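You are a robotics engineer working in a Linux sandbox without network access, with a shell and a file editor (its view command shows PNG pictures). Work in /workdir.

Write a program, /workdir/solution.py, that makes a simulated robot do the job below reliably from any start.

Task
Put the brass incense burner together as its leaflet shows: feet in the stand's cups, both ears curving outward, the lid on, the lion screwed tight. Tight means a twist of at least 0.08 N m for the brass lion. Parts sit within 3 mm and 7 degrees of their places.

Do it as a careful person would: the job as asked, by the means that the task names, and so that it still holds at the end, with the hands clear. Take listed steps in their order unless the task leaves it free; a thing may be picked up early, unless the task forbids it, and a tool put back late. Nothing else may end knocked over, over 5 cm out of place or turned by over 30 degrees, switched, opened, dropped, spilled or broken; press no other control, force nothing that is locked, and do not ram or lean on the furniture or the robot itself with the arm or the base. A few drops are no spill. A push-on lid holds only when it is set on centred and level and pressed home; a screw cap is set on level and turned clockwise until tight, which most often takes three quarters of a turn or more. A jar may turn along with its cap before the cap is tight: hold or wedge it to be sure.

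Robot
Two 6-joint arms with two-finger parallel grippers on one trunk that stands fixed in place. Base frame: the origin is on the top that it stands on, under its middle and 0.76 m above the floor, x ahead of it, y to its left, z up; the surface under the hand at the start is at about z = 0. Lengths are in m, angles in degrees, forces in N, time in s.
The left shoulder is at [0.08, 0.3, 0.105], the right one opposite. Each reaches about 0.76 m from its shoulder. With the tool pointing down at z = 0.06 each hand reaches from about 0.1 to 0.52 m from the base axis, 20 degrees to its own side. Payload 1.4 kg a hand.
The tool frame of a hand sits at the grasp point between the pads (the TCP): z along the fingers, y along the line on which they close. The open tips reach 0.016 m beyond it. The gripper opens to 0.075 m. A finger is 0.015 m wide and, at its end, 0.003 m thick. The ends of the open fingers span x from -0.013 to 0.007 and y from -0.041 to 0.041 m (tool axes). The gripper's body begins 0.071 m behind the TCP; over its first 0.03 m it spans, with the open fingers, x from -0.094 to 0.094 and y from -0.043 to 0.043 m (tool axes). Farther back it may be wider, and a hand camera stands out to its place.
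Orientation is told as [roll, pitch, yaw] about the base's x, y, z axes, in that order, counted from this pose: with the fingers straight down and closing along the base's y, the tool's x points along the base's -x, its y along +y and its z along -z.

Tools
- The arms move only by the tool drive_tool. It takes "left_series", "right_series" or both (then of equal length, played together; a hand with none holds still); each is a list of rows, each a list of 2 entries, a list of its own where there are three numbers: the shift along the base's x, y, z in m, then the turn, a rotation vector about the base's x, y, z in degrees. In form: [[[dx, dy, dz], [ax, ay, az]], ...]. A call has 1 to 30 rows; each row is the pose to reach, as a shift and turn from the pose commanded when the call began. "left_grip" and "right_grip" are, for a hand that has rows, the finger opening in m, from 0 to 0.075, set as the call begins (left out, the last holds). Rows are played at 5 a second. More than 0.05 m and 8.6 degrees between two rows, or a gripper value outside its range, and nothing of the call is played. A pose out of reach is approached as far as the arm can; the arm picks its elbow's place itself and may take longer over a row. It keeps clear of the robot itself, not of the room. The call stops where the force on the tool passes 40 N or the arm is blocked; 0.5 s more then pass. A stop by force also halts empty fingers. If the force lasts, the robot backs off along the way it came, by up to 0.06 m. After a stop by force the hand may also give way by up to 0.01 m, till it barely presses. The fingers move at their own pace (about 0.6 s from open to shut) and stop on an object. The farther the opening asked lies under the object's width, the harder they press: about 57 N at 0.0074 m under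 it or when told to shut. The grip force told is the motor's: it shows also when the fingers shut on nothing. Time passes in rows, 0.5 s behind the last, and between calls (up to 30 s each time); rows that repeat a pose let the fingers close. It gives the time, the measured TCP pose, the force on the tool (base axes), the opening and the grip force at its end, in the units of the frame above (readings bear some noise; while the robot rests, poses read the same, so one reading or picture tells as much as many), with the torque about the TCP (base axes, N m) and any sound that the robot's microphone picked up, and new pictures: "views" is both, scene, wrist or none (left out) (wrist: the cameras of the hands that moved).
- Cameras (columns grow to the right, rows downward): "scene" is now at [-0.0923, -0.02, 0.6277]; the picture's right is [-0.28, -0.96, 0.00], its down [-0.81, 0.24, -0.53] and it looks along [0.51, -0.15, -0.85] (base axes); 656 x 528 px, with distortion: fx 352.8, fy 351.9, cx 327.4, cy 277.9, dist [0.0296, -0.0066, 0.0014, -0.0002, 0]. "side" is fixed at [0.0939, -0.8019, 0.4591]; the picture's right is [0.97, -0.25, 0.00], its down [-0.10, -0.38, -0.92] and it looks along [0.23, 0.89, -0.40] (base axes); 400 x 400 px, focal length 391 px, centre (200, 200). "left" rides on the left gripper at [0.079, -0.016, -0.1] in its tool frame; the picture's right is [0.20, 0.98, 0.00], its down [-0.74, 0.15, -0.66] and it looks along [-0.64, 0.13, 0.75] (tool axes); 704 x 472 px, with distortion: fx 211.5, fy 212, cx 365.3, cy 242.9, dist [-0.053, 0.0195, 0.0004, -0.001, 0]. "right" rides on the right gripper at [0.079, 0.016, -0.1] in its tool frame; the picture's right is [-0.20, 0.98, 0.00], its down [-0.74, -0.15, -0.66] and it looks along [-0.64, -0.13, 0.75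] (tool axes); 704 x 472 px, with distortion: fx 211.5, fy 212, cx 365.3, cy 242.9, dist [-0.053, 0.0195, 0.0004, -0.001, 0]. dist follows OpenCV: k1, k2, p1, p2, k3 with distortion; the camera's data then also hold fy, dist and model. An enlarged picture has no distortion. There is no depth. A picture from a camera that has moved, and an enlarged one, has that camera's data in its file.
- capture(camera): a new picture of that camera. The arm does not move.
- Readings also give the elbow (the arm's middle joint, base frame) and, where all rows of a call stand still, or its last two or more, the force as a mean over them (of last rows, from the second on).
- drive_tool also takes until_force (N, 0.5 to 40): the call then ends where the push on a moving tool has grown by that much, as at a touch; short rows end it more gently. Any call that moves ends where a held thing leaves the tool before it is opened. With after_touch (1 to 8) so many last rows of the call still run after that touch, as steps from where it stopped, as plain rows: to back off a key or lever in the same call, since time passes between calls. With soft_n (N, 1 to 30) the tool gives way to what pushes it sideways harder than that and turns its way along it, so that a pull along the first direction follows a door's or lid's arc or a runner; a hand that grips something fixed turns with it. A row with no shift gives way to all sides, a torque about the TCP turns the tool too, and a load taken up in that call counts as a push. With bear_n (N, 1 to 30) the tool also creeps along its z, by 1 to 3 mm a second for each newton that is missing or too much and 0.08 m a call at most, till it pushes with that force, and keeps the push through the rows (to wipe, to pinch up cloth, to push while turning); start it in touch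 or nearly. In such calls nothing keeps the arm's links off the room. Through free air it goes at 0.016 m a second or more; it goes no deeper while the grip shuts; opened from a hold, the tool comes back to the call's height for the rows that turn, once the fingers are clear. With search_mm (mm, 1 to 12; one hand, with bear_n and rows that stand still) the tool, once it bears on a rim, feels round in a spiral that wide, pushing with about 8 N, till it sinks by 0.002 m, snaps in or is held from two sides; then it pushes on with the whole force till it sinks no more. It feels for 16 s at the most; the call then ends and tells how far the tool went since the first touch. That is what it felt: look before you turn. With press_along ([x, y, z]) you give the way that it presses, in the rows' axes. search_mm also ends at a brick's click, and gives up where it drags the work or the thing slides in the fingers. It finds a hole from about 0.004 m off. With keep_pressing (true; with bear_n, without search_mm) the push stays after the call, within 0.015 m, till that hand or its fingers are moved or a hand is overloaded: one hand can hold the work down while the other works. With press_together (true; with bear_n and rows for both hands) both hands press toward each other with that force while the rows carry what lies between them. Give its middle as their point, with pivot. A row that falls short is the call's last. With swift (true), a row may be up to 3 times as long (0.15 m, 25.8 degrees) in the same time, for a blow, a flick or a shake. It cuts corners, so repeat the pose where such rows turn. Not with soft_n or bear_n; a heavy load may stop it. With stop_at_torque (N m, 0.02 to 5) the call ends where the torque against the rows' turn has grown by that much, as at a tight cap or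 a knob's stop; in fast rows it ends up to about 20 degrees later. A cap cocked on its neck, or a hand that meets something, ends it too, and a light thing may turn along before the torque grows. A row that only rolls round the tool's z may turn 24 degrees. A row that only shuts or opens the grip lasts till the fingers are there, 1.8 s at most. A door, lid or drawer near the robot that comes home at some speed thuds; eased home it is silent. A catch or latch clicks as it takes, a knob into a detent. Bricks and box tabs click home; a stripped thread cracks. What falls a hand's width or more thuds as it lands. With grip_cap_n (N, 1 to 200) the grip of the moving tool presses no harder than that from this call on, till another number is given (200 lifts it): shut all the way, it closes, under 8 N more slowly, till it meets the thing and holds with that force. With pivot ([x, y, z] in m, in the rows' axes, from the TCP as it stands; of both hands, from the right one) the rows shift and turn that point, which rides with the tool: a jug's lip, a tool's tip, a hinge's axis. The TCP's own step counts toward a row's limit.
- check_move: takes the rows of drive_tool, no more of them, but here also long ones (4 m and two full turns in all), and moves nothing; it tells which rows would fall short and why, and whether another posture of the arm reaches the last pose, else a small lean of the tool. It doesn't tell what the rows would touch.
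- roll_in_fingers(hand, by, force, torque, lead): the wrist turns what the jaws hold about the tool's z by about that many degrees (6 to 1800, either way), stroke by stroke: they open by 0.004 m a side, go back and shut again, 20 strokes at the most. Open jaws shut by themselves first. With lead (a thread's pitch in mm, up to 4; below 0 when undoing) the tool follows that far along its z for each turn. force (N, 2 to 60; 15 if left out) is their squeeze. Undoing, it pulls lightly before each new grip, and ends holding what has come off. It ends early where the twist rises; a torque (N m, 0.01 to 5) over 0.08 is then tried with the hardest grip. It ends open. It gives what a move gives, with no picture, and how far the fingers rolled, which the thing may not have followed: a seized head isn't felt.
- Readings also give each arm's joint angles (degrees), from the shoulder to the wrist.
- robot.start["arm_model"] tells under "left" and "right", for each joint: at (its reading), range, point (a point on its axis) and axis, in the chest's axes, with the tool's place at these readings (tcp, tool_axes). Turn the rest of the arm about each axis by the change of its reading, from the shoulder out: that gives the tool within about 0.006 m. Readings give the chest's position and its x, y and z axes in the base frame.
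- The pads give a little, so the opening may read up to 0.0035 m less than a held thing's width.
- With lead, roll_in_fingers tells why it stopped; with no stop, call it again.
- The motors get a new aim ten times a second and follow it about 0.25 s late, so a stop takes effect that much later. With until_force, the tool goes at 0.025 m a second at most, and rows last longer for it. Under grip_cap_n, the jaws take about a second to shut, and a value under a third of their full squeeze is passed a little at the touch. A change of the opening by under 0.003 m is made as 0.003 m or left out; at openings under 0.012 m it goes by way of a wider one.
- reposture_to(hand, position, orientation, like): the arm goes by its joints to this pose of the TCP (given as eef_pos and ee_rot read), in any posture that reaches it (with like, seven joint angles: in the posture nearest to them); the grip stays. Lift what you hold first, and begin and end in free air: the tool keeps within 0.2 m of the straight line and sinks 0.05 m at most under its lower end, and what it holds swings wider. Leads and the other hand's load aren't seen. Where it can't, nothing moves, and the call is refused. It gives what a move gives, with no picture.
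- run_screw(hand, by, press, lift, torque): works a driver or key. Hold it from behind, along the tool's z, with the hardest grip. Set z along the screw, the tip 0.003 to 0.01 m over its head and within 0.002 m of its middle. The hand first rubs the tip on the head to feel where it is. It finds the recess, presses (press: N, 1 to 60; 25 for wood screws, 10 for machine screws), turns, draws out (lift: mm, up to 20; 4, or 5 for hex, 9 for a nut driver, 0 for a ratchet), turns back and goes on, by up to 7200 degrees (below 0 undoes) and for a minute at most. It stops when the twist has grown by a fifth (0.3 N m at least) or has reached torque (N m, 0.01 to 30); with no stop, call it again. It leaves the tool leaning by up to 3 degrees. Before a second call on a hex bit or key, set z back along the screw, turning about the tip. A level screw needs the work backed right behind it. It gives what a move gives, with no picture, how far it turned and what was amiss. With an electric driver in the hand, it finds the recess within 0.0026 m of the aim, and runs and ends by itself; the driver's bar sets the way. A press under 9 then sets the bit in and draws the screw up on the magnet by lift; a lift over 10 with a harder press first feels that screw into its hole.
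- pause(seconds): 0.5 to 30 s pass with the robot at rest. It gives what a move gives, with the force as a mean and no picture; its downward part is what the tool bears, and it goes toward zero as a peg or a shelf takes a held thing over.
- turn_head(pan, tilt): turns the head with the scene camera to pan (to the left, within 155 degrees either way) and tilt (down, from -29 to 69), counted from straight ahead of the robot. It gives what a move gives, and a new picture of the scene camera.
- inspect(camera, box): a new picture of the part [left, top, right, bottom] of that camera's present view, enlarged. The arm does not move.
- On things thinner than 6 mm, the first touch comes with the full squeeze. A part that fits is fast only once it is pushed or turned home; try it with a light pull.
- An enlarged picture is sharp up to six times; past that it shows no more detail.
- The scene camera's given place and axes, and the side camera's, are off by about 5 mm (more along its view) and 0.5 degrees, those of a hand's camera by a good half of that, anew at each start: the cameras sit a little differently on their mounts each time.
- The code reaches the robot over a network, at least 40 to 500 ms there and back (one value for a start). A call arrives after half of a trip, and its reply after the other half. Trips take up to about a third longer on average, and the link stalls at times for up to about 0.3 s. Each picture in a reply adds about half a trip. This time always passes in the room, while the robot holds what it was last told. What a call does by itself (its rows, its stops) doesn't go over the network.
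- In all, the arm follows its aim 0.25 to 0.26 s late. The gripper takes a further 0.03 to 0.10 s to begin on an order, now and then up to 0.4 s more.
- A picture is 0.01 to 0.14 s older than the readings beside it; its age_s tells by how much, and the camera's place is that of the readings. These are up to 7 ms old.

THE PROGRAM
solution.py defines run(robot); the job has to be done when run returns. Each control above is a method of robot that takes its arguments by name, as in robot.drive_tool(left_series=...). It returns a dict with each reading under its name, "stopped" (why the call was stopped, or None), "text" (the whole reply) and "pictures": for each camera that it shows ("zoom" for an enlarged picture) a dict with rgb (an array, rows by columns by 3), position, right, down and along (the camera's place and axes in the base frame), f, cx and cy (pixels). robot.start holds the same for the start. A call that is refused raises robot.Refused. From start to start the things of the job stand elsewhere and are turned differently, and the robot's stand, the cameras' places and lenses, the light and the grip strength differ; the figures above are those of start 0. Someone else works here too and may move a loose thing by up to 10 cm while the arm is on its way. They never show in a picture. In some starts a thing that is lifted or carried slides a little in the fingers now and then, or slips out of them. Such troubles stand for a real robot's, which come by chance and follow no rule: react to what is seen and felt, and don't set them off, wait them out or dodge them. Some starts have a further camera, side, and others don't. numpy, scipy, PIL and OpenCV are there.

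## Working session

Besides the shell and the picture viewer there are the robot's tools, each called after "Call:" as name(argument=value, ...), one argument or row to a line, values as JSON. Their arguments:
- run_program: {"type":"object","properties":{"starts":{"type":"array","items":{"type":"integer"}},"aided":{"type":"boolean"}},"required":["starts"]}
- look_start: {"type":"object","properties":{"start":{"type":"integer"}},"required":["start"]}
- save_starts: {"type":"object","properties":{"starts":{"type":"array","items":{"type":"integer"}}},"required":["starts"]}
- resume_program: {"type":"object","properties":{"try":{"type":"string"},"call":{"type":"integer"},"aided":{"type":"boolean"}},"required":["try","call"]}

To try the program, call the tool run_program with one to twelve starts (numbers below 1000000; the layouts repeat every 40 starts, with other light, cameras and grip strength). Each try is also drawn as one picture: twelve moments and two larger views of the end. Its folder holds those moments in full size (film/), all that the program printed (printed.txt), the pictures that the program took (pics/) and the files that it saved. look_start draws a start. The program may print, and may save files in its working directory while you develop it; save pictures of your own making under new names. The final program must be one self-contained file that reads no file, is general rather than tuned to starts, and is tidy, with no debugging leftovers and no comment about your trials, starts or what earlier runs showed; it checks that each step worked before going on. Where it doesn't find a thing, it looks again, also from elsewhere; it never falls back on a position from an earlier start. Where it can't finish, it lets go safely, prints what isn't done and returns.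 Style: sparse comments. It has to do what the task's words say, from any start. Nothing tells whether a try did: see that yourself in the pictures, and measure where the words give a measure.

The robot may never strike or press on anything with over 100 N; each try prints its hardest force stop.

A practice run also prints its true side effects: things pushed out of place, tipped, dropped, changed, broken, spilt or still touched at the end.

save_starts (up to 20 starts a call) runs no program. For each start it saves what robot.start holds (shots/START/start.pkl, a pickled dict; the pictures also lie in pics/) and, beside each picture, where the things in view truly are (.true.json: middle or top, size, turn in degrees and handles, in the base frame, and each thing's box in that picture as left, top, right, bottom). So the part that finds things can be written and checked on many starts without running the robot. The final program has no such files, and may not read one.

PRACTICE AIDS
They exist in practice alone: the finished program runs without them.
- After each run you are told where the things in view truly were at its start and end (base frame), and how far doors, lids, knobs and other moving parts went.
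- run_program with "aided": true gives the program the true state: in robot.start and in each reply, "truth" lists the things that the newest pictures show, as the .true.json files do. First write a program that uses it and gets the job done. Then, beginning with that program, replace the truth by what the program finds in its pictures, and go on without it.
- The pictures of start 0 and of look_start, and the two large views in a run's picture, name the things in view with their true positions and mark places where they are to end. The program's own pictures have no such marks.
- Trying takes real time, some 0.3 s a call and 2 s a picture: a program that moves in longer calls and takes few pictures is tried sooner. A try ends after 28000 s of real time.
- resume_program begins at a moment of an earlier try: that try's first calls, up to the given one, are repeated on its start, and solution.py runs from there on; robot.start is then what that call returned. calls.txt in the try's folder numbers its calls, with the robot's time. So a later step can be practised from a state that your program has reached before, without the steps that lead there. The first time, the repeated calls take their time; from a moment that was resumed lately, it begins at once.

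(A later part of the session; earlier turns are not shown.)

```bash
cd /workdir; cat > dev/c.py <<'E'
import pickle, json, numpy as np, cv2
from PIL import Image
ims=[]
for s in range(30):
    d=pickle.load(open(f'shots/{s}/start.pkl','rb'))
    im=d['pictures']['scene']['rgb'].copy()
    cv2.putText(im,str(s),(10,40),0,1.2,(255,0,0),3)
    ims.append(im)
    if s>=20:
        print('==',s, list(d['pictures']), d['left_eef_pos'], d['right_eef_pos'], d['pictures']['scene']['position'], d.get('chest position'), d.get('head pan, tilt'))
        t=json.load(open(f'shots/{s}/pics/000_scene.true.json'))
        for th in t['things']:
            if 'chair' in th['name']: continue
            print('   ',th['name'],th['centre'],th['yaw'],th['tilt'])
for k in range(5):
    g=ims[6*k:6*k+6]
    Image.fromarray(np.vstack([np.hstack(g[:3]),np.hstack(g[3:])])).save(f'dev/m{k}.png')
E
python3 dev/c.py
```

```text
== 20 ['scene', 'right', 'left', 'side'] [0.2924, 0.3739, 0.126] [0.3979, -0.2953, 0.1216] [-0.0896 -0.0215  0.6311] [-0.0001, 0.0, 0.1051] [-17.0, 55.5]
    burner stand [0.332, -0.035, 0.017] -45.0 0
    burner bowl [0.342, -0.258, 0.052] -35.0 0
    burner lid [0.296, 0.126, 0.025] -54.0 0
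    burner ear [0.207, 0.102, 0.012] -11.0 85
    burner ear [0.389, 0.042, 0.012] 51.0 85
    brass lion [0.185, -0.098, 0.01] -135.0 96
    wooden ear block [0.499, -0.103, 0.014] -45.0 0
    burner leaflet [0.522, 0.112, 0.133] -45.0 0
    sweets box leaflet [0.637, 0.326, 0.133] 135.0 0
    lotus seed dish [0.612, 0.562, 0.023] 145.0 0
== 21 ['scene', 'right', 'left', 'side'] [0.2984, 0.2426, 0.1317] [0.3974, -0.2946, 0.1236] [-0.0974 -0.0075  0.6206] [0.0001, 0.0001, 0.1047] [-6.8, 64.3]
    burner stand [0.297, 0.071, 0.017] -45.0 0
    burner bowl [0.357, -0.134, 0.052] -39.0 0
    burner lid [0.244, 0.225, 0.025] -35.0 0
    burner ear [0.18, 0.14, 0.012] -83.0 85
    burner ear [0.528, -0.042, 0.053] 46.0 2
    brass lion [0.15, 0.021, 0.01] -176.0 96
    burner leaflet [0.487, 0.218, 0.133] -45.0 0
    wooden ear block [0.492, -0.029, 0.014] -44.0 0
    sweets box leaflet [0.602, 0.432, 0.133] 135.0 0
== 22 ['scene', 'right', 'left', 'side'] [0.2925, 0.3748, 0.1344] [0.3982, -0.2944, 0.1217] [-0.0925 -0.0303  0.6315] [-0.0001, 0.0001, 0.1048] [-24.2, 55.1]
    burner stand [0.332, -0.035, 0.017] -45.0 0
    burner bowl [0.301, -0.239, 0.052] -49.0 0
    burner lid [0.228, 0.027, 0.025] -130.0 0
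    burner ear [0.434, 0.001, 0.02] 63.0 112
    burner ear [0.517, -0.142, 0.053] 20.0 2
    brass lion [0.12, -0.034, 0.01] -119.0 96
    wooden ear block [0.491, -0.114, 0.014] -70.0 0
    burner leaflet [0.522, 0.112, 0.133] -45.0 0
    sweets box leaflet [0.637, 0.326, 0.133] 135.0 0
== 23 ['scene', 'right', 'left', 'side'] [0.298, 0.2426, 0.1161] [0.3983, -0.2941, 0.1221] [-0.0873  0.005   0.6303] [-0.0, -0.0002, 0.105] [3.9, 56.1]
    burner stand [0.216, 0.079, 0.017] 140.0 0
    burner bowl [0.382, -0.088, 0.052] -42.0 0
    burner lid [0.262, 0.221, 0.025] -85.0 0
    burner ear [0.47, 0.033, 0.053] 34.0 2
    burner ear [0.509, -0.025, 0.053] 34.0 2
    brass lion [0.289, 0.003, 0.023] -35.0 0
    burner leaflet [0.487, 0.218, 0.133] -45.0 0
    wooden ear block [0.477, -0.004, 0.014] -56.0 0
    sweets box leaflet [0.602, 0.432, 0.133] 135.0 0
== 24 ['scene', 'right', 'left', 'side'] [0.2988, 0.2426, 0.1446] [0.3982, -0.2943, 0.1226] [-8.780e-02  3.000e-04  6.294e-01] [-0.0001, 0.0, 0.1048] [0.2, 56.8]
    burner stand [0.199, 0.052, 0.017] -139.0 0
    burner bowl [0.38, -0.153, 0.052] -76.0 0
    burner lid [0.273, 0.199, 0.025] -60.0 0
    burner ear [0.457, 0.023, 0.053] 32.0 2
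    burner ear [0.33, 0.039, 0.012] 112.0 85
    brass lion [0.111, -0.077, 0.01] -117.0 96
    burner leaflet [0.522, 0.183, 0.133] -45.0 0
    wooden ear block [0.463, -0.015, 0.014] -58.0 0
    sweets box leaflet [0.637, 0.397, 0.133] 135.0 0
== 25 ['scene', 'right', 'left', 'side'] [0.2987, 0.2422, 0.1278] [0.3983, -0.2957, 0.1218] [-0.0845 -0.0009  0.6333] [-0.0, -0.0002, 0.1051] [-0.7, 53.8]
    burner stand [0.328, 0.047, 0.017] -48.0 0
    burner bowl [0.405, -0.126, 0.052] -15.0 0
    burner lid [0.267, 0.184, 0.025] 148.0 0
    burner ear [0.223, -0.036, 0.012] 147.0 85
    burner ear [0.564, -0.072, 0.053] 39.0 2
    brass lion [0.185, -0.125, 0.01] -21.0 96
    burner leaflet [0.522, 0.183, 0.133] -45.0 0
    wooden ear block [0.53, -0.055, 0.014] -51.0 0
    sweets box leaflet [0.637, 0.397, 0.133] 135.0 0
== 26 ['scene', 'right', 'left', 'side'] [0.2991, 0.2427, 0.1284] [0.3975, -0.2941, 0.122] [-0.0933  0.004   0.624 ] [0.0, -0.0002, 0.105] [3.4, 61.3]
    burner stand [0.332, 0.035, 0.017] -45.0 0
    burner bowl [0.261, -0.154, 0.052] -39.0 0
    burner lid [0.273, 0.173, 0.025] -94.0 0
    burner ear [0.379, 0.139, 0.02] -158.0 112
    burner ear [0.475, -0.16, 0.053] 22.0 2
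    brass lion [0.227, -0.024, 0.01] 60.0 96
    wooden ear block [0.448, -0.133, 0.014] -68.0 0
    burner leaflet [0.523, 0.183, 0.133] -45.0 0
    sweets box leaflet [0.637, 0.397, 0.133] 135.0 0
== 27 ['scene', 'right', 'left', 'side'] [0.2991, 0.2427, 0.1431] [0.3977, -0.295, 0.1221] [-0.0899 -0.0143  0.6286] [-0.0001, 0.0002, 0.105] [-11.5, 57.4]
    burner stand [0.342, 0.075, 0.017] -51.0 0
    burner bowl [0.45, -0.154, 0.052] -27.0 0
    burner lid [0.233, 0.16, 0.025] -150.0 0
    burner ear [0.493, 0.0, 0.053] 55.0 2
    burner ear [0.55, -0.04, 0.053] 55.0 2
    brass lion [0.248, -0.061, 0.01] -130.0 96
    burner leaflet [0.522, 0.183, 0.133] -45.0 0
    wooden ear block [0.513, -0.032, 0.014] -35.0 0
    sweets box leaflet [0.637, 0.397, 0.133] 135.0 0
== 28 ['scene', 'right', 'left', 'side'] [0.2991, 0.2426, 0.1449] [0.3983, -0.2949, 0.1222] [-0.0919 -0.0019  0.6252] [0.0, 0.0001, 0.1049] [-1.7, 60.2]
    burner stand [0.297, 0.071, 0.017] -45.0 0
    burner bowl [0.27, -0.117, 0.052] -66.0 0
    burner lid [0.233, 0.216, 0.025] -18.0 0
    burner ear [0.343, 0.178, 0.012] -20.0 85
    burner ear [0.212, 0.019, 0.012] -140.0 85
    brass lion [0.163, 0.128, 0.01] 94.0 96
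    burner leaflet [0.487, 0.218, 0.133] -45.0 0
    wooden ear block [0.463, 0.004, 0.014] -45.0 0
    sweets box leaflet [0.602, 0.432, 0.133] 135.0 0
== 29 ['scene', 'right', 'left', 'side'] [0.2987, 0.2415, 0.1183] [0.3984, -0.2955, 0.122] [-0.0915 -0.0124  0.6267] [0.0001, 0.0001, 0.1052] [-10.2, 59.0]
    burner stand [0.28, 0.032, 0.017] 137.0 0
    burner bowl [0.312, -0.189, 0.052] -65.0 0
    burner lid [0.305, 0.172, 0.025] -46.0 0
    burner ear [0.34, 0.127, 0.012] 62.0 85
    burner ear [0.487, -0.116, 0.053] 43.0 2
    brass lion [0.213, -0.072, 0.01] 146.0 96
    wooden ear block [0.452, -0.101, 0.014] -47.0 0
    burner leaflet [0.524, 0.185, 0.133] -45.0 0
    sweets box leaflet [0.637, 0.397, 0.133] 135.0 0
```

View /workdir/dev/m0.png

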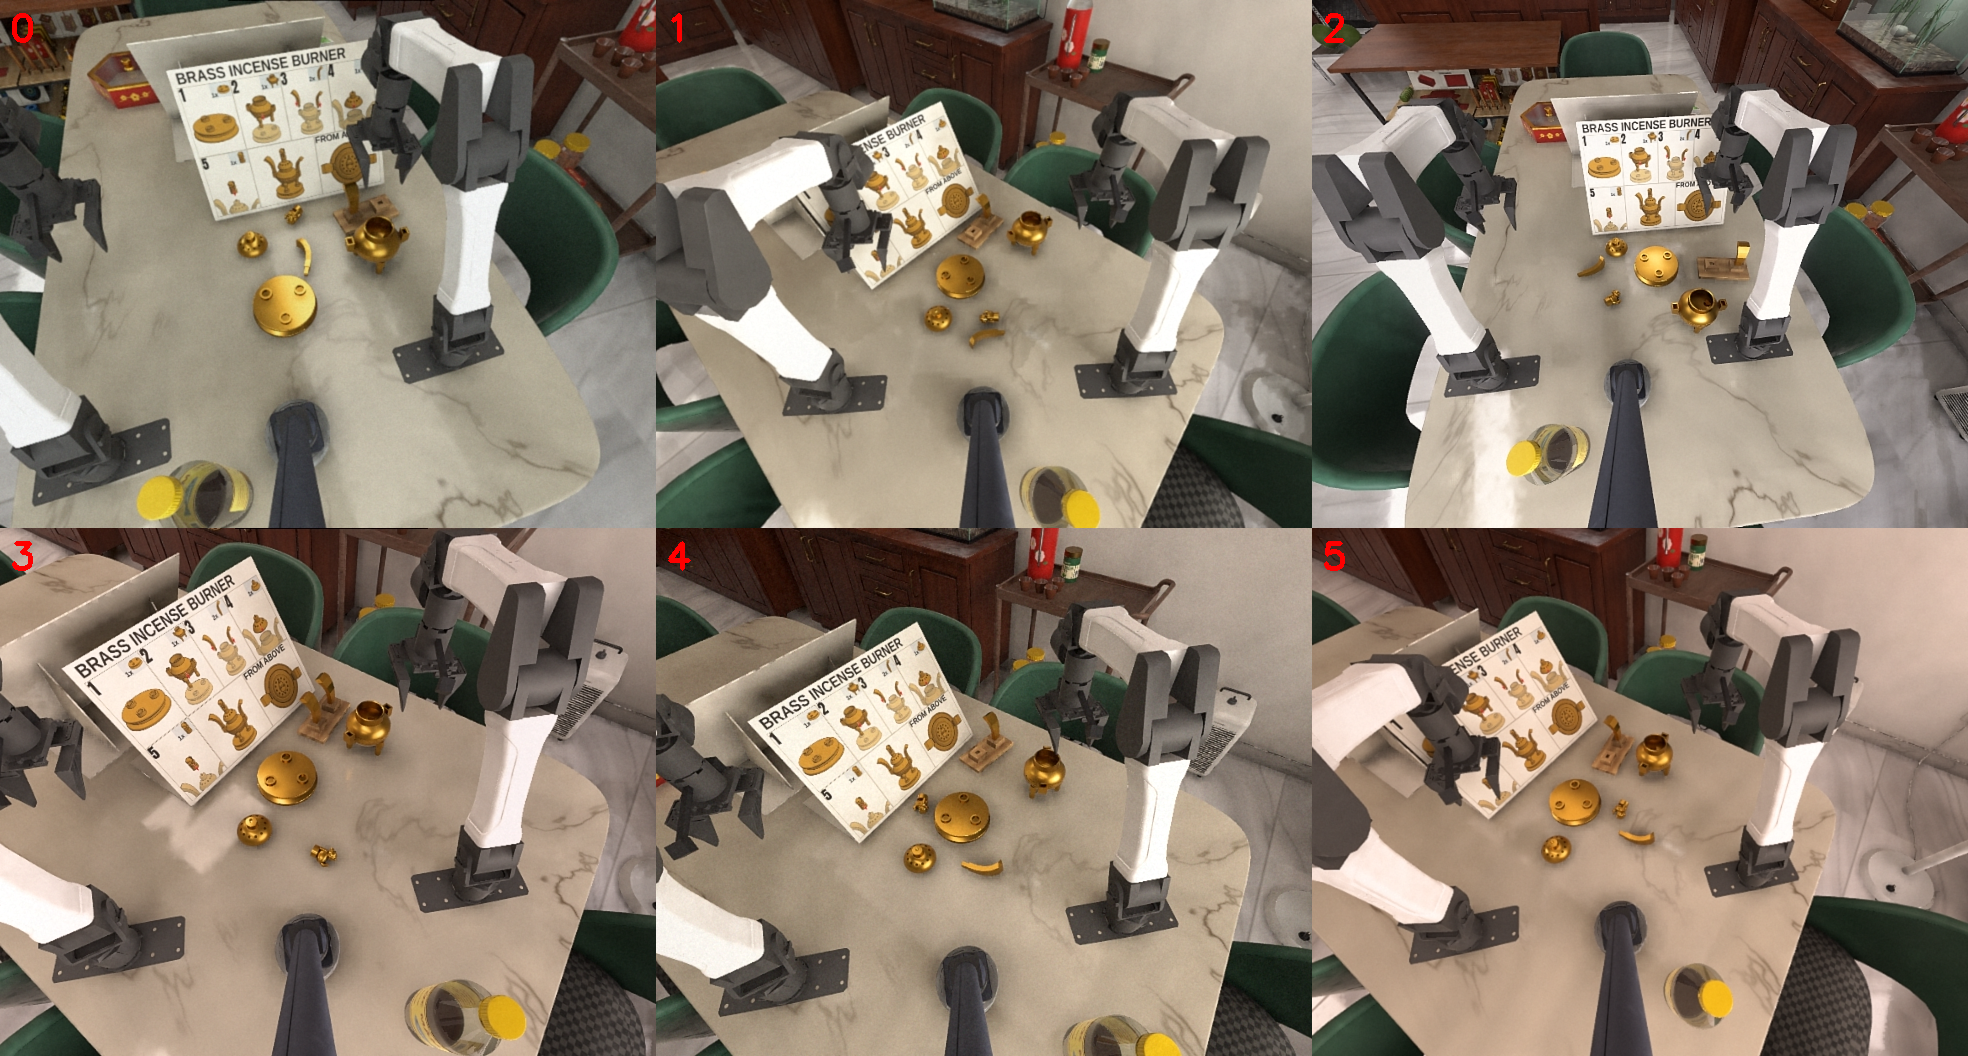

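View /workdir/dev/m1.png

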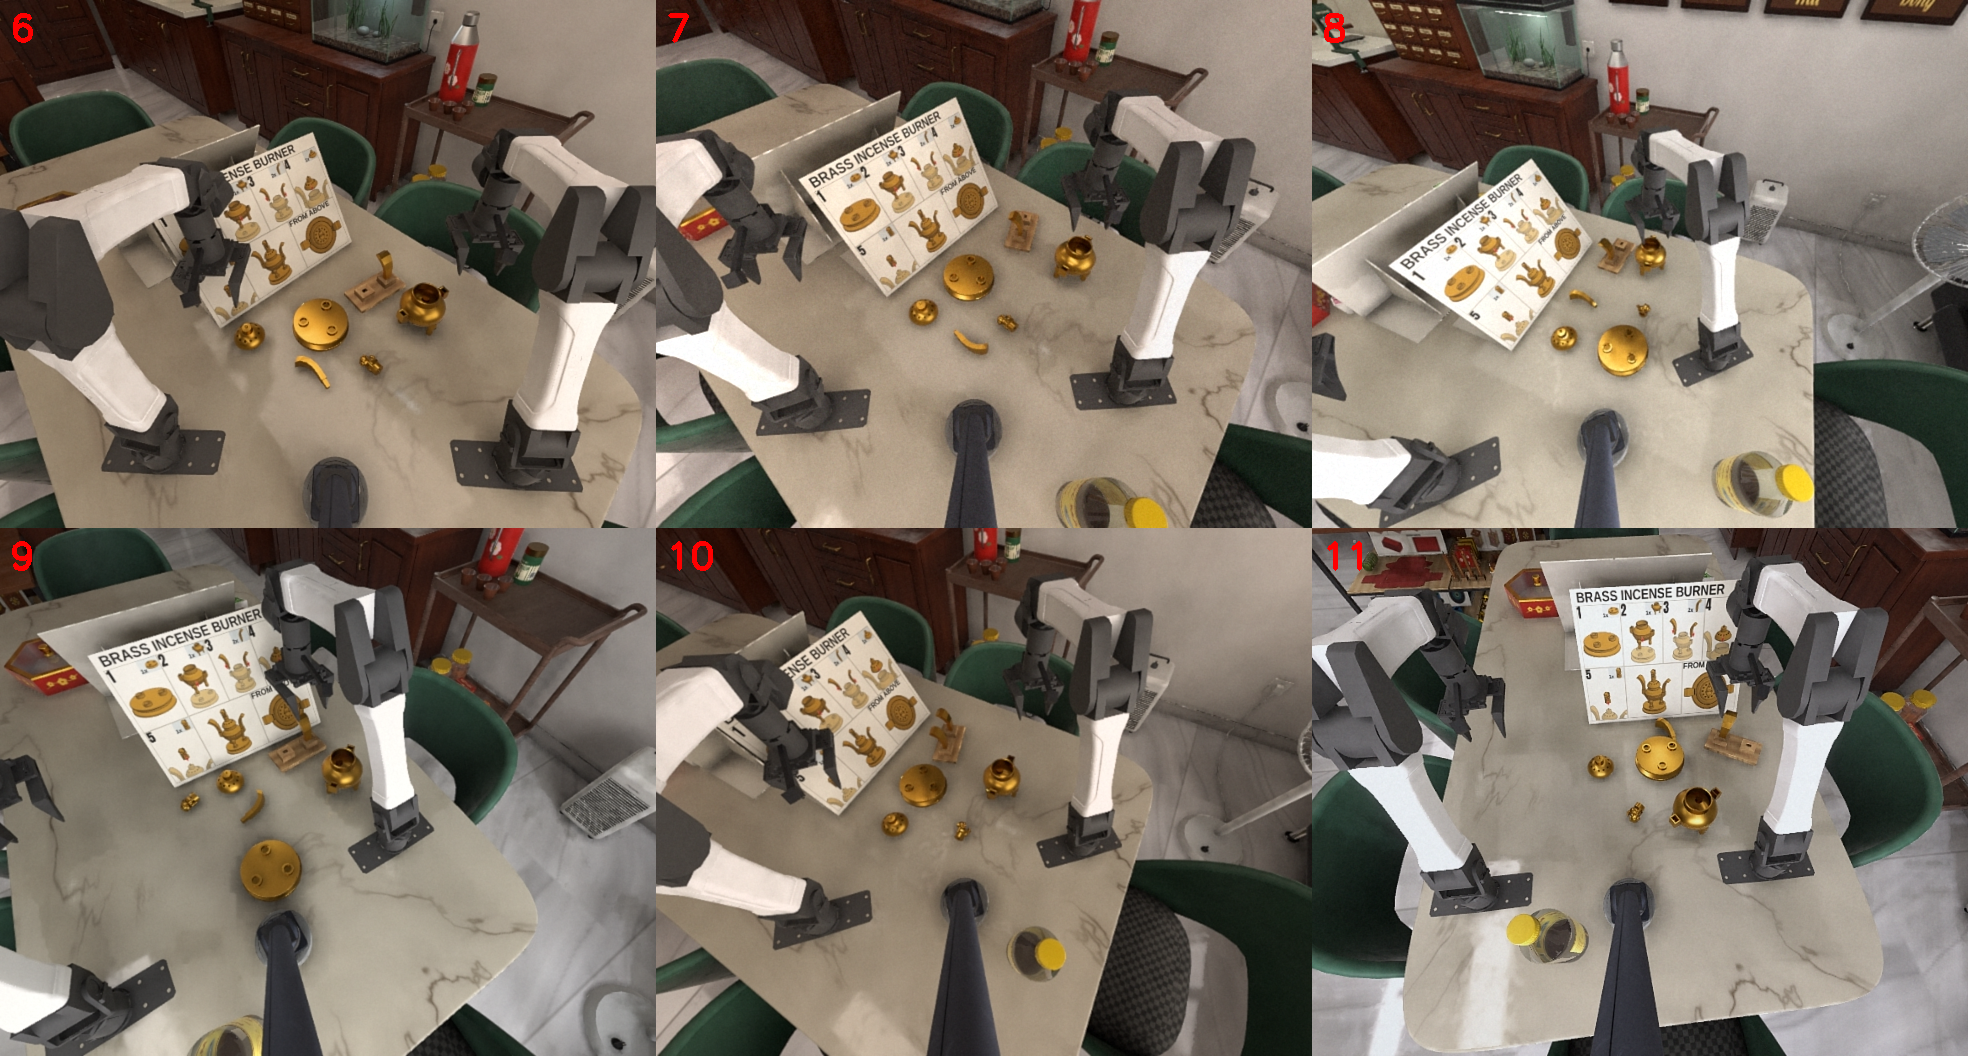

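```bash
cd /workdir; cat > solution.py <<'E'
import numpy as np, pickle
def run(robot):
    s=robot.start
    print([a for a in dir(robot) if not a.startswith('_')])
    print(s['truth'])
    out={}
    def z(name,cam,box):
        r=robot.inspect(camera=cam,box=[int(b) for b in box])
        p=r['pictures']['zoom']
        print(name,box,p['rgb'].shape,{k:v for k,v in p.items() if k!='rgb'}, r.get('t'))
        out[name]=p
        return r
    r=z('leaf','scene',[55,20,325,285])
    print(r['text'], list(r))
    z('leaf2','scene',[130,40,250,160])
    z('leaf3','scene',[200,30,320,150])
    z('leaf4','scene',[190,120,320,250])
    z('leaf5','scene',[130,170,250,290])
    z('stand','scene',[245,205,335,295])
    z('bowl','scene',[330,155,410,235])
    z('block','scene',[285,135,365,225])
    z('lid','scene',[225,275,285,335])
    z('lion','scene',[295,297,355,357])
    z('lion2','scene',[305,307,345,347])
    z('side','side',[100,150,300,350])
    z('right','right',[250,100,450,300])
    pickle.dump(out,open('z.pkl','wb'))
E
```

```text
(no output)
```

Call:
run_program(
  starts=[3],
  aided=true,
)

```text
start 3: the program ran to its end; ended at 5 s after 13 calls; force stops 0; side effects: none; picture: runs/003_start3/film.png
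truly, at the start (base frame, m): burner stand middle [0.345, -0.006, 0.017], turned -36.0 degrees; burner bowl middle [0.414, -0.193, 0.052], turned -58.0 degrees; burner lid middle [0.234, 0.071, 0.025], turned 38.0 degrees; burner ear middle [0.487, -0.08, 0.053], turned 52.0 degrees; burner ear middle [0.542, -0.123, 0.053], turned 52.0 degrees; brass lion middle [0.155, -0.051, 0.01], turned 165.0 degrees; wooden ear block middle [0.506, -0.113, 0.014], turned -38.0 degrees; burner leaflet middle [0.527, 0.111, 0.133], turned -46.0 degrees; sweets box leaflet middle [0.637, 0.326, 0.133], turned 135.0 degrees; lotus seed dish middle [0.612, 0.562, 0.023], turned 145.0 degrees; dining chair middle [0.526, -0.313, -0.342], turned -132.0 degrees
truly, at the end (base frame, m): burner stand middle [0.345, -0.006, 0.017], turned -36.0 degrees; burner bowl middle [0.414, -0.193, 0.052], turned -58.0 degrees; burner lid middle [0.234, 0.071, 0.025], turned 38.0 degrees; burner ear middle [0.487, -0.08, 0.053], turned 52.0 degrees; burner ear middle [0.542, -0.123, 0.053], turned 52.0 degrees; brass lion middle [0.155, -0.051, 0.01], turned 165.0 degrees; wooden ear block middle [0.506, -0.113, 0.014], turned -38.0 degrees; burner leaflet middle [0.527, 0.111, 0.133], turned -46.0 degrees; sweets box leaflet middle [0.637, 0.326, 0.133], turned 135.0 degrees; lotus seed dish middle [0.612, 0.562, 0.023], turned 145.0 degrees; dining chair middle [0.526, -0.313, -0.342], turned -132.0 degrees
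tion': array([-0.0919, -0.0128,  0.6264]), 'right': array([-0.1846, -0.9828,  0.    ]), 'down': array([-0.845 ,  0.1587, -0.5106]), 'along': array([ 0.5019, -0.0943, -0.8598]), 'f': 1542.5, 'cx': 927.5, 'cy': 474.2, 'age_s': 0.038} None
stand [245, 205, 335, 295] (527, 656, 3) {'position': array([-0.0919, -0.0128,  0.6264]), 'right': array([-0.1846, -0.9828,  0.    ]), 'down': array([-0.845 ,  0.1587, -0.5106]), 'along': array([ 0.5019, -0.0943, -0.8598]), 'f': 2050.9, 'cx': 546.1, 'cy': 426.9, 'age_s': 0.017} None
bowl [330, 155, 410, 235] (527, 656, 3) {'position': array([-0.0919, -0.0128,  0.6264]), 'right': array([-0.1846, -0.9828,  0.    ]), 'down': array([-0.845 ,  0.1587, -0.5106]), 'along': array([ 0.5019, -0.0943, -0.8598]), 'f': 2312.9, 'cx': 47.7, 'cy': 810.6, 'age_s': 0.029} None
block [285, 135, 365, 225] (527, 656, 3) {'position': array([-0.0919, -0.0128,  0.6264]), 'right': array([-0.1846, -0.9828,  0.    ]), 'down': array([-0.845 ,  0.1587, -0.5106]), 'along': array([ 0.5019, -0.0943, -0.8598]), 'f': 2060.5, 'cx': 341.9, 'cy': 838.7, 'age_s': 0.018} None
lid [225, 275, 285, 335] (527, 656, 3) {'position': array([-0.0919, -0.0128,  0.6264]), 'right': array([-0.1846, -0.9828,  0.    ]), 'down': array([-0.845 ,  0.1587, -0.5106]), 'along': array([ 0.5019, -0.0943, -0.8598]), 'f': 3080.6, 'cx': 962.0, 'cy': 25.6, 'age_s': 0.031} None
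lion [295, 297, 355, 357] (527, 656, 3) {'position': array([-0.0919, -0.0128,  0.6264]), 'right': array([-0.1846, -0.9828,  0.    ]), 'down': array([-0.845 ,  0.1587, -0.5106]), 'along': array([ 0.5019, -0.0943, -0.8598]), 'f': 3085.0, 'cx': 348.9, 'cy': -168.0, 'age_s': 0.033} None
lion2 [305, 307, 345, 347] (527, 656, 3) {'position': array([-0.0919, -0.0128,  0.6264]), 'right': array([-0.1846, -0.9828,  0.    ]), 'down': array([-0.845 ,  0.1587, -0.5106]), 'along': array([ 0.5019, -0.0943, -0.8598]), 'f': 4630.6, 'cx': 359.4, 'cy': -384.9, 'age_s': 0.022} None
side [100, 150, 300, 350] (400, 400, 3) {'position': array([-1.1613,  0.2923,  0.6693]), 'right': array([-0.1624, -0.9867,  0.    ]), 'down': array([-0.3119,  0.0513, -0.9487]), 'along': array([ 0.9361, -0.1541, -0.3161]), 'f': 1099.0, 'cx': 200.0, 'cy': 100.0, 'age_s': 0.036} None
right [250, 100, 450, 300] (474, 704, 3) {'position': array([ 0.3208, -0.2791,  0.225 ]), 'right': array([0.2087, 0.9779, 0.0076]), 'down': array([ 0.7499, -0.165 ,  0.6407]), 'along': array([ 0.6278, -0.128 , -0.7677]), 'f': 489.0, 'cx': 388.2, 'cy': 339.7, 'age_s': 0.018} None
```

```bash
cd /workdir; ls -R runs/003_start3; head -c 5000 runs/003_start3/printed.txt; cat runs/003_start3/calls.txt; cat > dev/util.py <<'E'
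import numpy as np, cv2
from PIL import Image
def mont(ims,cols,path,labels=None,scale=1.0):
    ims=[np.ascontiguousarray(i) for i in ims]
    if scale!=1: ims=[cv2.resize(i,None,fx=scale,fy=scale,interpolation=cv2.INTER_AREA if scale<1 else cv2.INTER_CUBIC) for i in ims]
    h=max(i.shape[0] for i in ims); w=max(i.shape[1] for i in ims)
    rows=(len(ims)+cols-1)//cols
    M=np.zeros((rows*h,cols*w,3),np.uint8)
    for k,i in enumerate(ims):
        if i.ndim==2: i=np.dstack([i]*3)
        i=i.copy()
        if labels: cv2.putText(i,str(labels[k]),(5,18),0,0.6,(0,255,255),2)
        r,c=divmod(k,cols); M[r*h:r*h+i.shape[0],c*w:c*w+i.shape[1]]=i
    Image.fromarray(M).save(path)
E
python3 -c "
import sys; sys.path.insert(0,'dev')
from util import *
import pickle
z=pickle.load(open('runs/003_start3/z.pkl','rb'))
mont([z[k]['rgb'] for k in ['leaf','leaf2','leaf3','leaf4']],2,'dev/v1.png')
mont([z[k]['rgb'] for k in ['stand','bowl','block','lid','lion','lion2']],3,'dev/v2.png')
"
```

```text
runs/003_start3:
calls.txt
film
film.png
pics
printed.txt
solution.py
z.pkl

runs/003_start3/film:
00_0s.png
01_0s.png
02_0s.png
03_0s.png
04_0s.png
05_0s.png
06_5s.png
07_5s.png
08_5s.png
09_5s.png
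10_5s.png
11_5s.png

runs/003_start3/pics:
000_left.json
000_left.png
000_right.json
000_right.png
000_scene.json
000_scene.png
000_side.json
000_side.png
001_zoom.json
001_zoom.png
002_zoom.json
002_zoom.png
003_zoom.json
003_zoom.png
004_zoom.json
004_zoom.png
005_zoom.json
005_zoom.png
006_zoom.json
006_zoom.png
007_zoom.json
007_zoom.png
008_zoom.json
008_zoom.png
009_zoom.json
009_zoom.png
010_zoom.json
010_zoom.png
011_zoom.json
011_zoom.png
012_zoom.json
012_zoom.png
013_zoom.json
013_zoom.png
['Refused', 'start']
[{'name': 'burner stand', 'centre': [0.345, -0.006, 0.017], 'size': [0.128, 0.128, 0.034], 'yaw': -36.0, 'tilt': 0, 'foot_top_z': [0.0, 0.034]}, {'name': 'burner bowl', 'centre': [0.414, -0.193, 0.052], 'size': [0.129, 0.096, 0.104], 'yaw': -58.0, 'tilt': 0, 'foot_top_z': [0.0, 0.104]}, {'name': 'burner lid', 'centre': [0.234, 0.071, 0.025], 'size': [0.068, 0.068, 0.05], 'yaw': 38.0, 'tilt': 0, 'foot_top_z': [0.0, 0.05]}, {'name': 'burner ear', 'centre': [0.487, -0.08, 0.053], 'size': [0.039, 0.03, 0.083], 'yaw': 52.0, 'tilt': 2, 'foot_top_z': [0.011, 0.095]}, {'name': 'burner ear', 'centre': [0.542, -0.123, 0.053], 'size': [0.039, 0.03, 0.083], 'yaw': 52.0, 'tilt': 2, 'foot_top_z': [0.011, 0.095]}, {'name': 'brass lion', 'centre': [0.155, -0.051, 0.01], 'size': [0.024, 0.038, 0.046], 'yaw': 165.0, 'tilt': 96, 'foot_top_z': [-0.01, 0.029]}, {'name': 'wooden ear block', 'centre': [0.506, -0.113, 0.014], 'size': [0.14, 0.07, 0.028], 'yaw': -38.0, 'tilt': 0, 'foot_top_z': [0.0, 0.029]}, {'name': 'burner leaflet', 'centre': [0.527, 0.111, 0.133], 'size': [0.42, 0.193, 0.265], 'yaw': -46.0, 'tilt': 0, 'foot_top_z': [0.0, 0.265]}, {'name': 'sweets box leaflet', 'centre': [0.637, 0.326, 0.133], 'size': [0.42, 0.193, 0.265], 'yaw': 135.0, 'tilt': 0, 'foot_top_z':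 [0.0, 0.265]}, {'name': 'lotus seed dish', 'centre': [0.612, 0.562, 0.023], 'size': [0.065, 0.056, 0.046], 'yaw': 145.0, 'tilt': 0, 'foot_top_z': [0.0, 0.046]}, {'name': 'dining chair', 'centre': [0.526, -0.313, -0.342], 'size': [0.524, 0.526, 0.836], 'yaw': -132.0, 'tilt': 0, 'foot_top_z': [-0.76, 0.076]}]
leaf [55, 20, 325, 285] (527, 656, 3) {'position': array([-0.0919, -0.0128,  0.6264]), 'right': array([-0.1846, -0.9828,  0.    ]), 'down': array([-0.845 ,  0.1587, -0.5106]), 'along': array([ 0.5019, -0.0943, -0.8598]), 'f': 703.9, 'cx': 599.2, 'cy': 513.0, 'age_s': 0.035} None
2.01 times; it has an f, cx and cy of its own ['stopped', 'text', '2.01 times; it has an f, cx and cy of its own', 'truth', 'pictures']
leaf2 [130, 40, 250, 160] (527, 656, 3) {'position': array([-0.0919, -0.0128,  0.6264]), 'right': array([-0.1846, -0.9828,  0.    ]), 'down': array([-0.845 ,  0.1587, -0.5106]), 'along': array([ 0.5019, -0.0943, -0.8598]), 'f': 1555.5, 'cx': 930.3, 'cy': 1046.4, 'age_s': 0.024} None
leaf3 [200, 30, 320, 150] (527, 656, 3) {'position': array([-0.0919, -0.0128,  0.6264]), 'right': array([-0.1846, -0.9828,  0.    ]), 'down': array([-0.845 ,  0.1587, -0.5106]), 'along': array([ 0.5019, -0.0943, -0.8598]), 'f': 1561.0, 'cx': 625.7, 'cy': 1094.5, 'age_s': 0.046} None
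leaf4 [190, 120, 320, 250] (527, 656, 3) {'position': array([-0.0919, -0.0128,  0.6264]), 'right': array([-0.1846, -0.9828,  0.    ]), 'down': array([-0.845 ,  0.1587, -0.5106]), 'along': array([ 0.5019, -0.0943, -0.8598]), 'f': 1426.0, 'cx': 620.7, 'cy': 640.6, 'age_s': 0.025} None
leaf5 [130, 170, 250, 290] (527, 656, 3) {'position': array([-0.0919, -0.0128,  0.6264]), 'right': array([-0.1846, -0.9828,  0.    ]), 'down': array([-0.845 ,  0.1587, -0.5106]), 'along': array([ 0.5019, -0.0943, -0.8598]), 'f': 1542.5, 'cx': 927.5, 'cy': 474.2, 'age_s': 0.038} None
stand [245, 205, 335, 295] (527, 656, 3) {'position': array([-0.0919, -0.0128,  0.6264]), 'right': array([-0.1846, -0.9828,  0.    ]), 'down': array([-0.845 ,  0.1587, -0.5106]), 'along': array([ 0.5019, -0.0943, -0.8598]), 'f': 2050.9, 'cx': 546.1, 'cy': 426.9, 'age_s': 0.017} None
bowl [330, 155, 410, 235] (527, 656, 3) {'position': array([-0.0919, -0.0128,  0.6264]), 'right': array([-0.1846, -0.9828,  0.    ]), 'down': array([-0.845 ,  0.1587, -0.5106]), 'along': array([ 0.5019, -0.0943, -0.8598]), 'f': 2312.9, 'cx': 47.7, 'cy': 810.6, 'age_s': 0.029} None
block [285, 135, 365, 225] (527, 656, 3) {'position': array([-0.0919, -0.0128,  0.6264]), 'right': array([-0.1846, -0.9828,  0.    ]), 'down': array([-0.845 ,  0.1587, -0.5106]), 'along': array([ 0.5019, -0.0943, -0.8598]), 'f': 2060.5, 'cx': 341.9, 'cy': 838.7, 'age_s': 0.018} None
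lid [225, 275, 285, 335] (527, 656, 3) {'position': array([-0.0919, -0.0128,  0.6264]), 'right': array([-0.1846, -0.9828,  0.    ]), 'down': array([-0.845 ,  0.1587, -0.5106]), 'along': array([ 0.5019, -0.0943, -0.8598]), 'f': 3080.6, 'cx': 962.0, 'cy': 25.6, 'age_s': 0.031} None
lion [295, 297, 355, 357] (527, 656, 3) {'position': array([-0.0919, -0.0128,  0.6264]), 'right': array([-0.1846, -0.9828,  0.    ]), 'down': array([-0.845 ,  0.1587, -0.5106]), 'along': array([ 0.5019, -0.0943, -0.8598]), 'f': 3085.0, 'cx': 348.9, 'cy': -168.0, 'age_s': 0.033} None
lion2 [305, 307, 345, 347] (527, 656, 3) {'position': array([-0.0919, -0.0128,  0.6264]), 'right': array([-0.1846, -0.9828,  0.    ]), 'down': array([-0.845 ,  0.1587, -0.5106]), 'along': array([ 0.5019, -0.0943, -0.8598]), 'f': 4630.6, 'cx': 359.4, 'cy': -384.9, 'age_s': 0.022} None
side [100, 150, 300, 350] (400, 400, 3) {'position': array([-1.1613,  0.2923,  0.6693]), 'right': array([-0.1624, -0.9867,  0.    ]), 'down': 1 0.2 s inspect
2 0.6 s inspect
3 0.9 s inspect
4 1.3 s inspect
5 1.7 s inspect
6 2.1 s inspect
7 2.5 s inspect
8 2.9 s inspect
9 3.2 s inspect
10 3.6 s inspect
11 4.0 s inspect
12 4.4 s inspect
13 4.8 s inspect
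```

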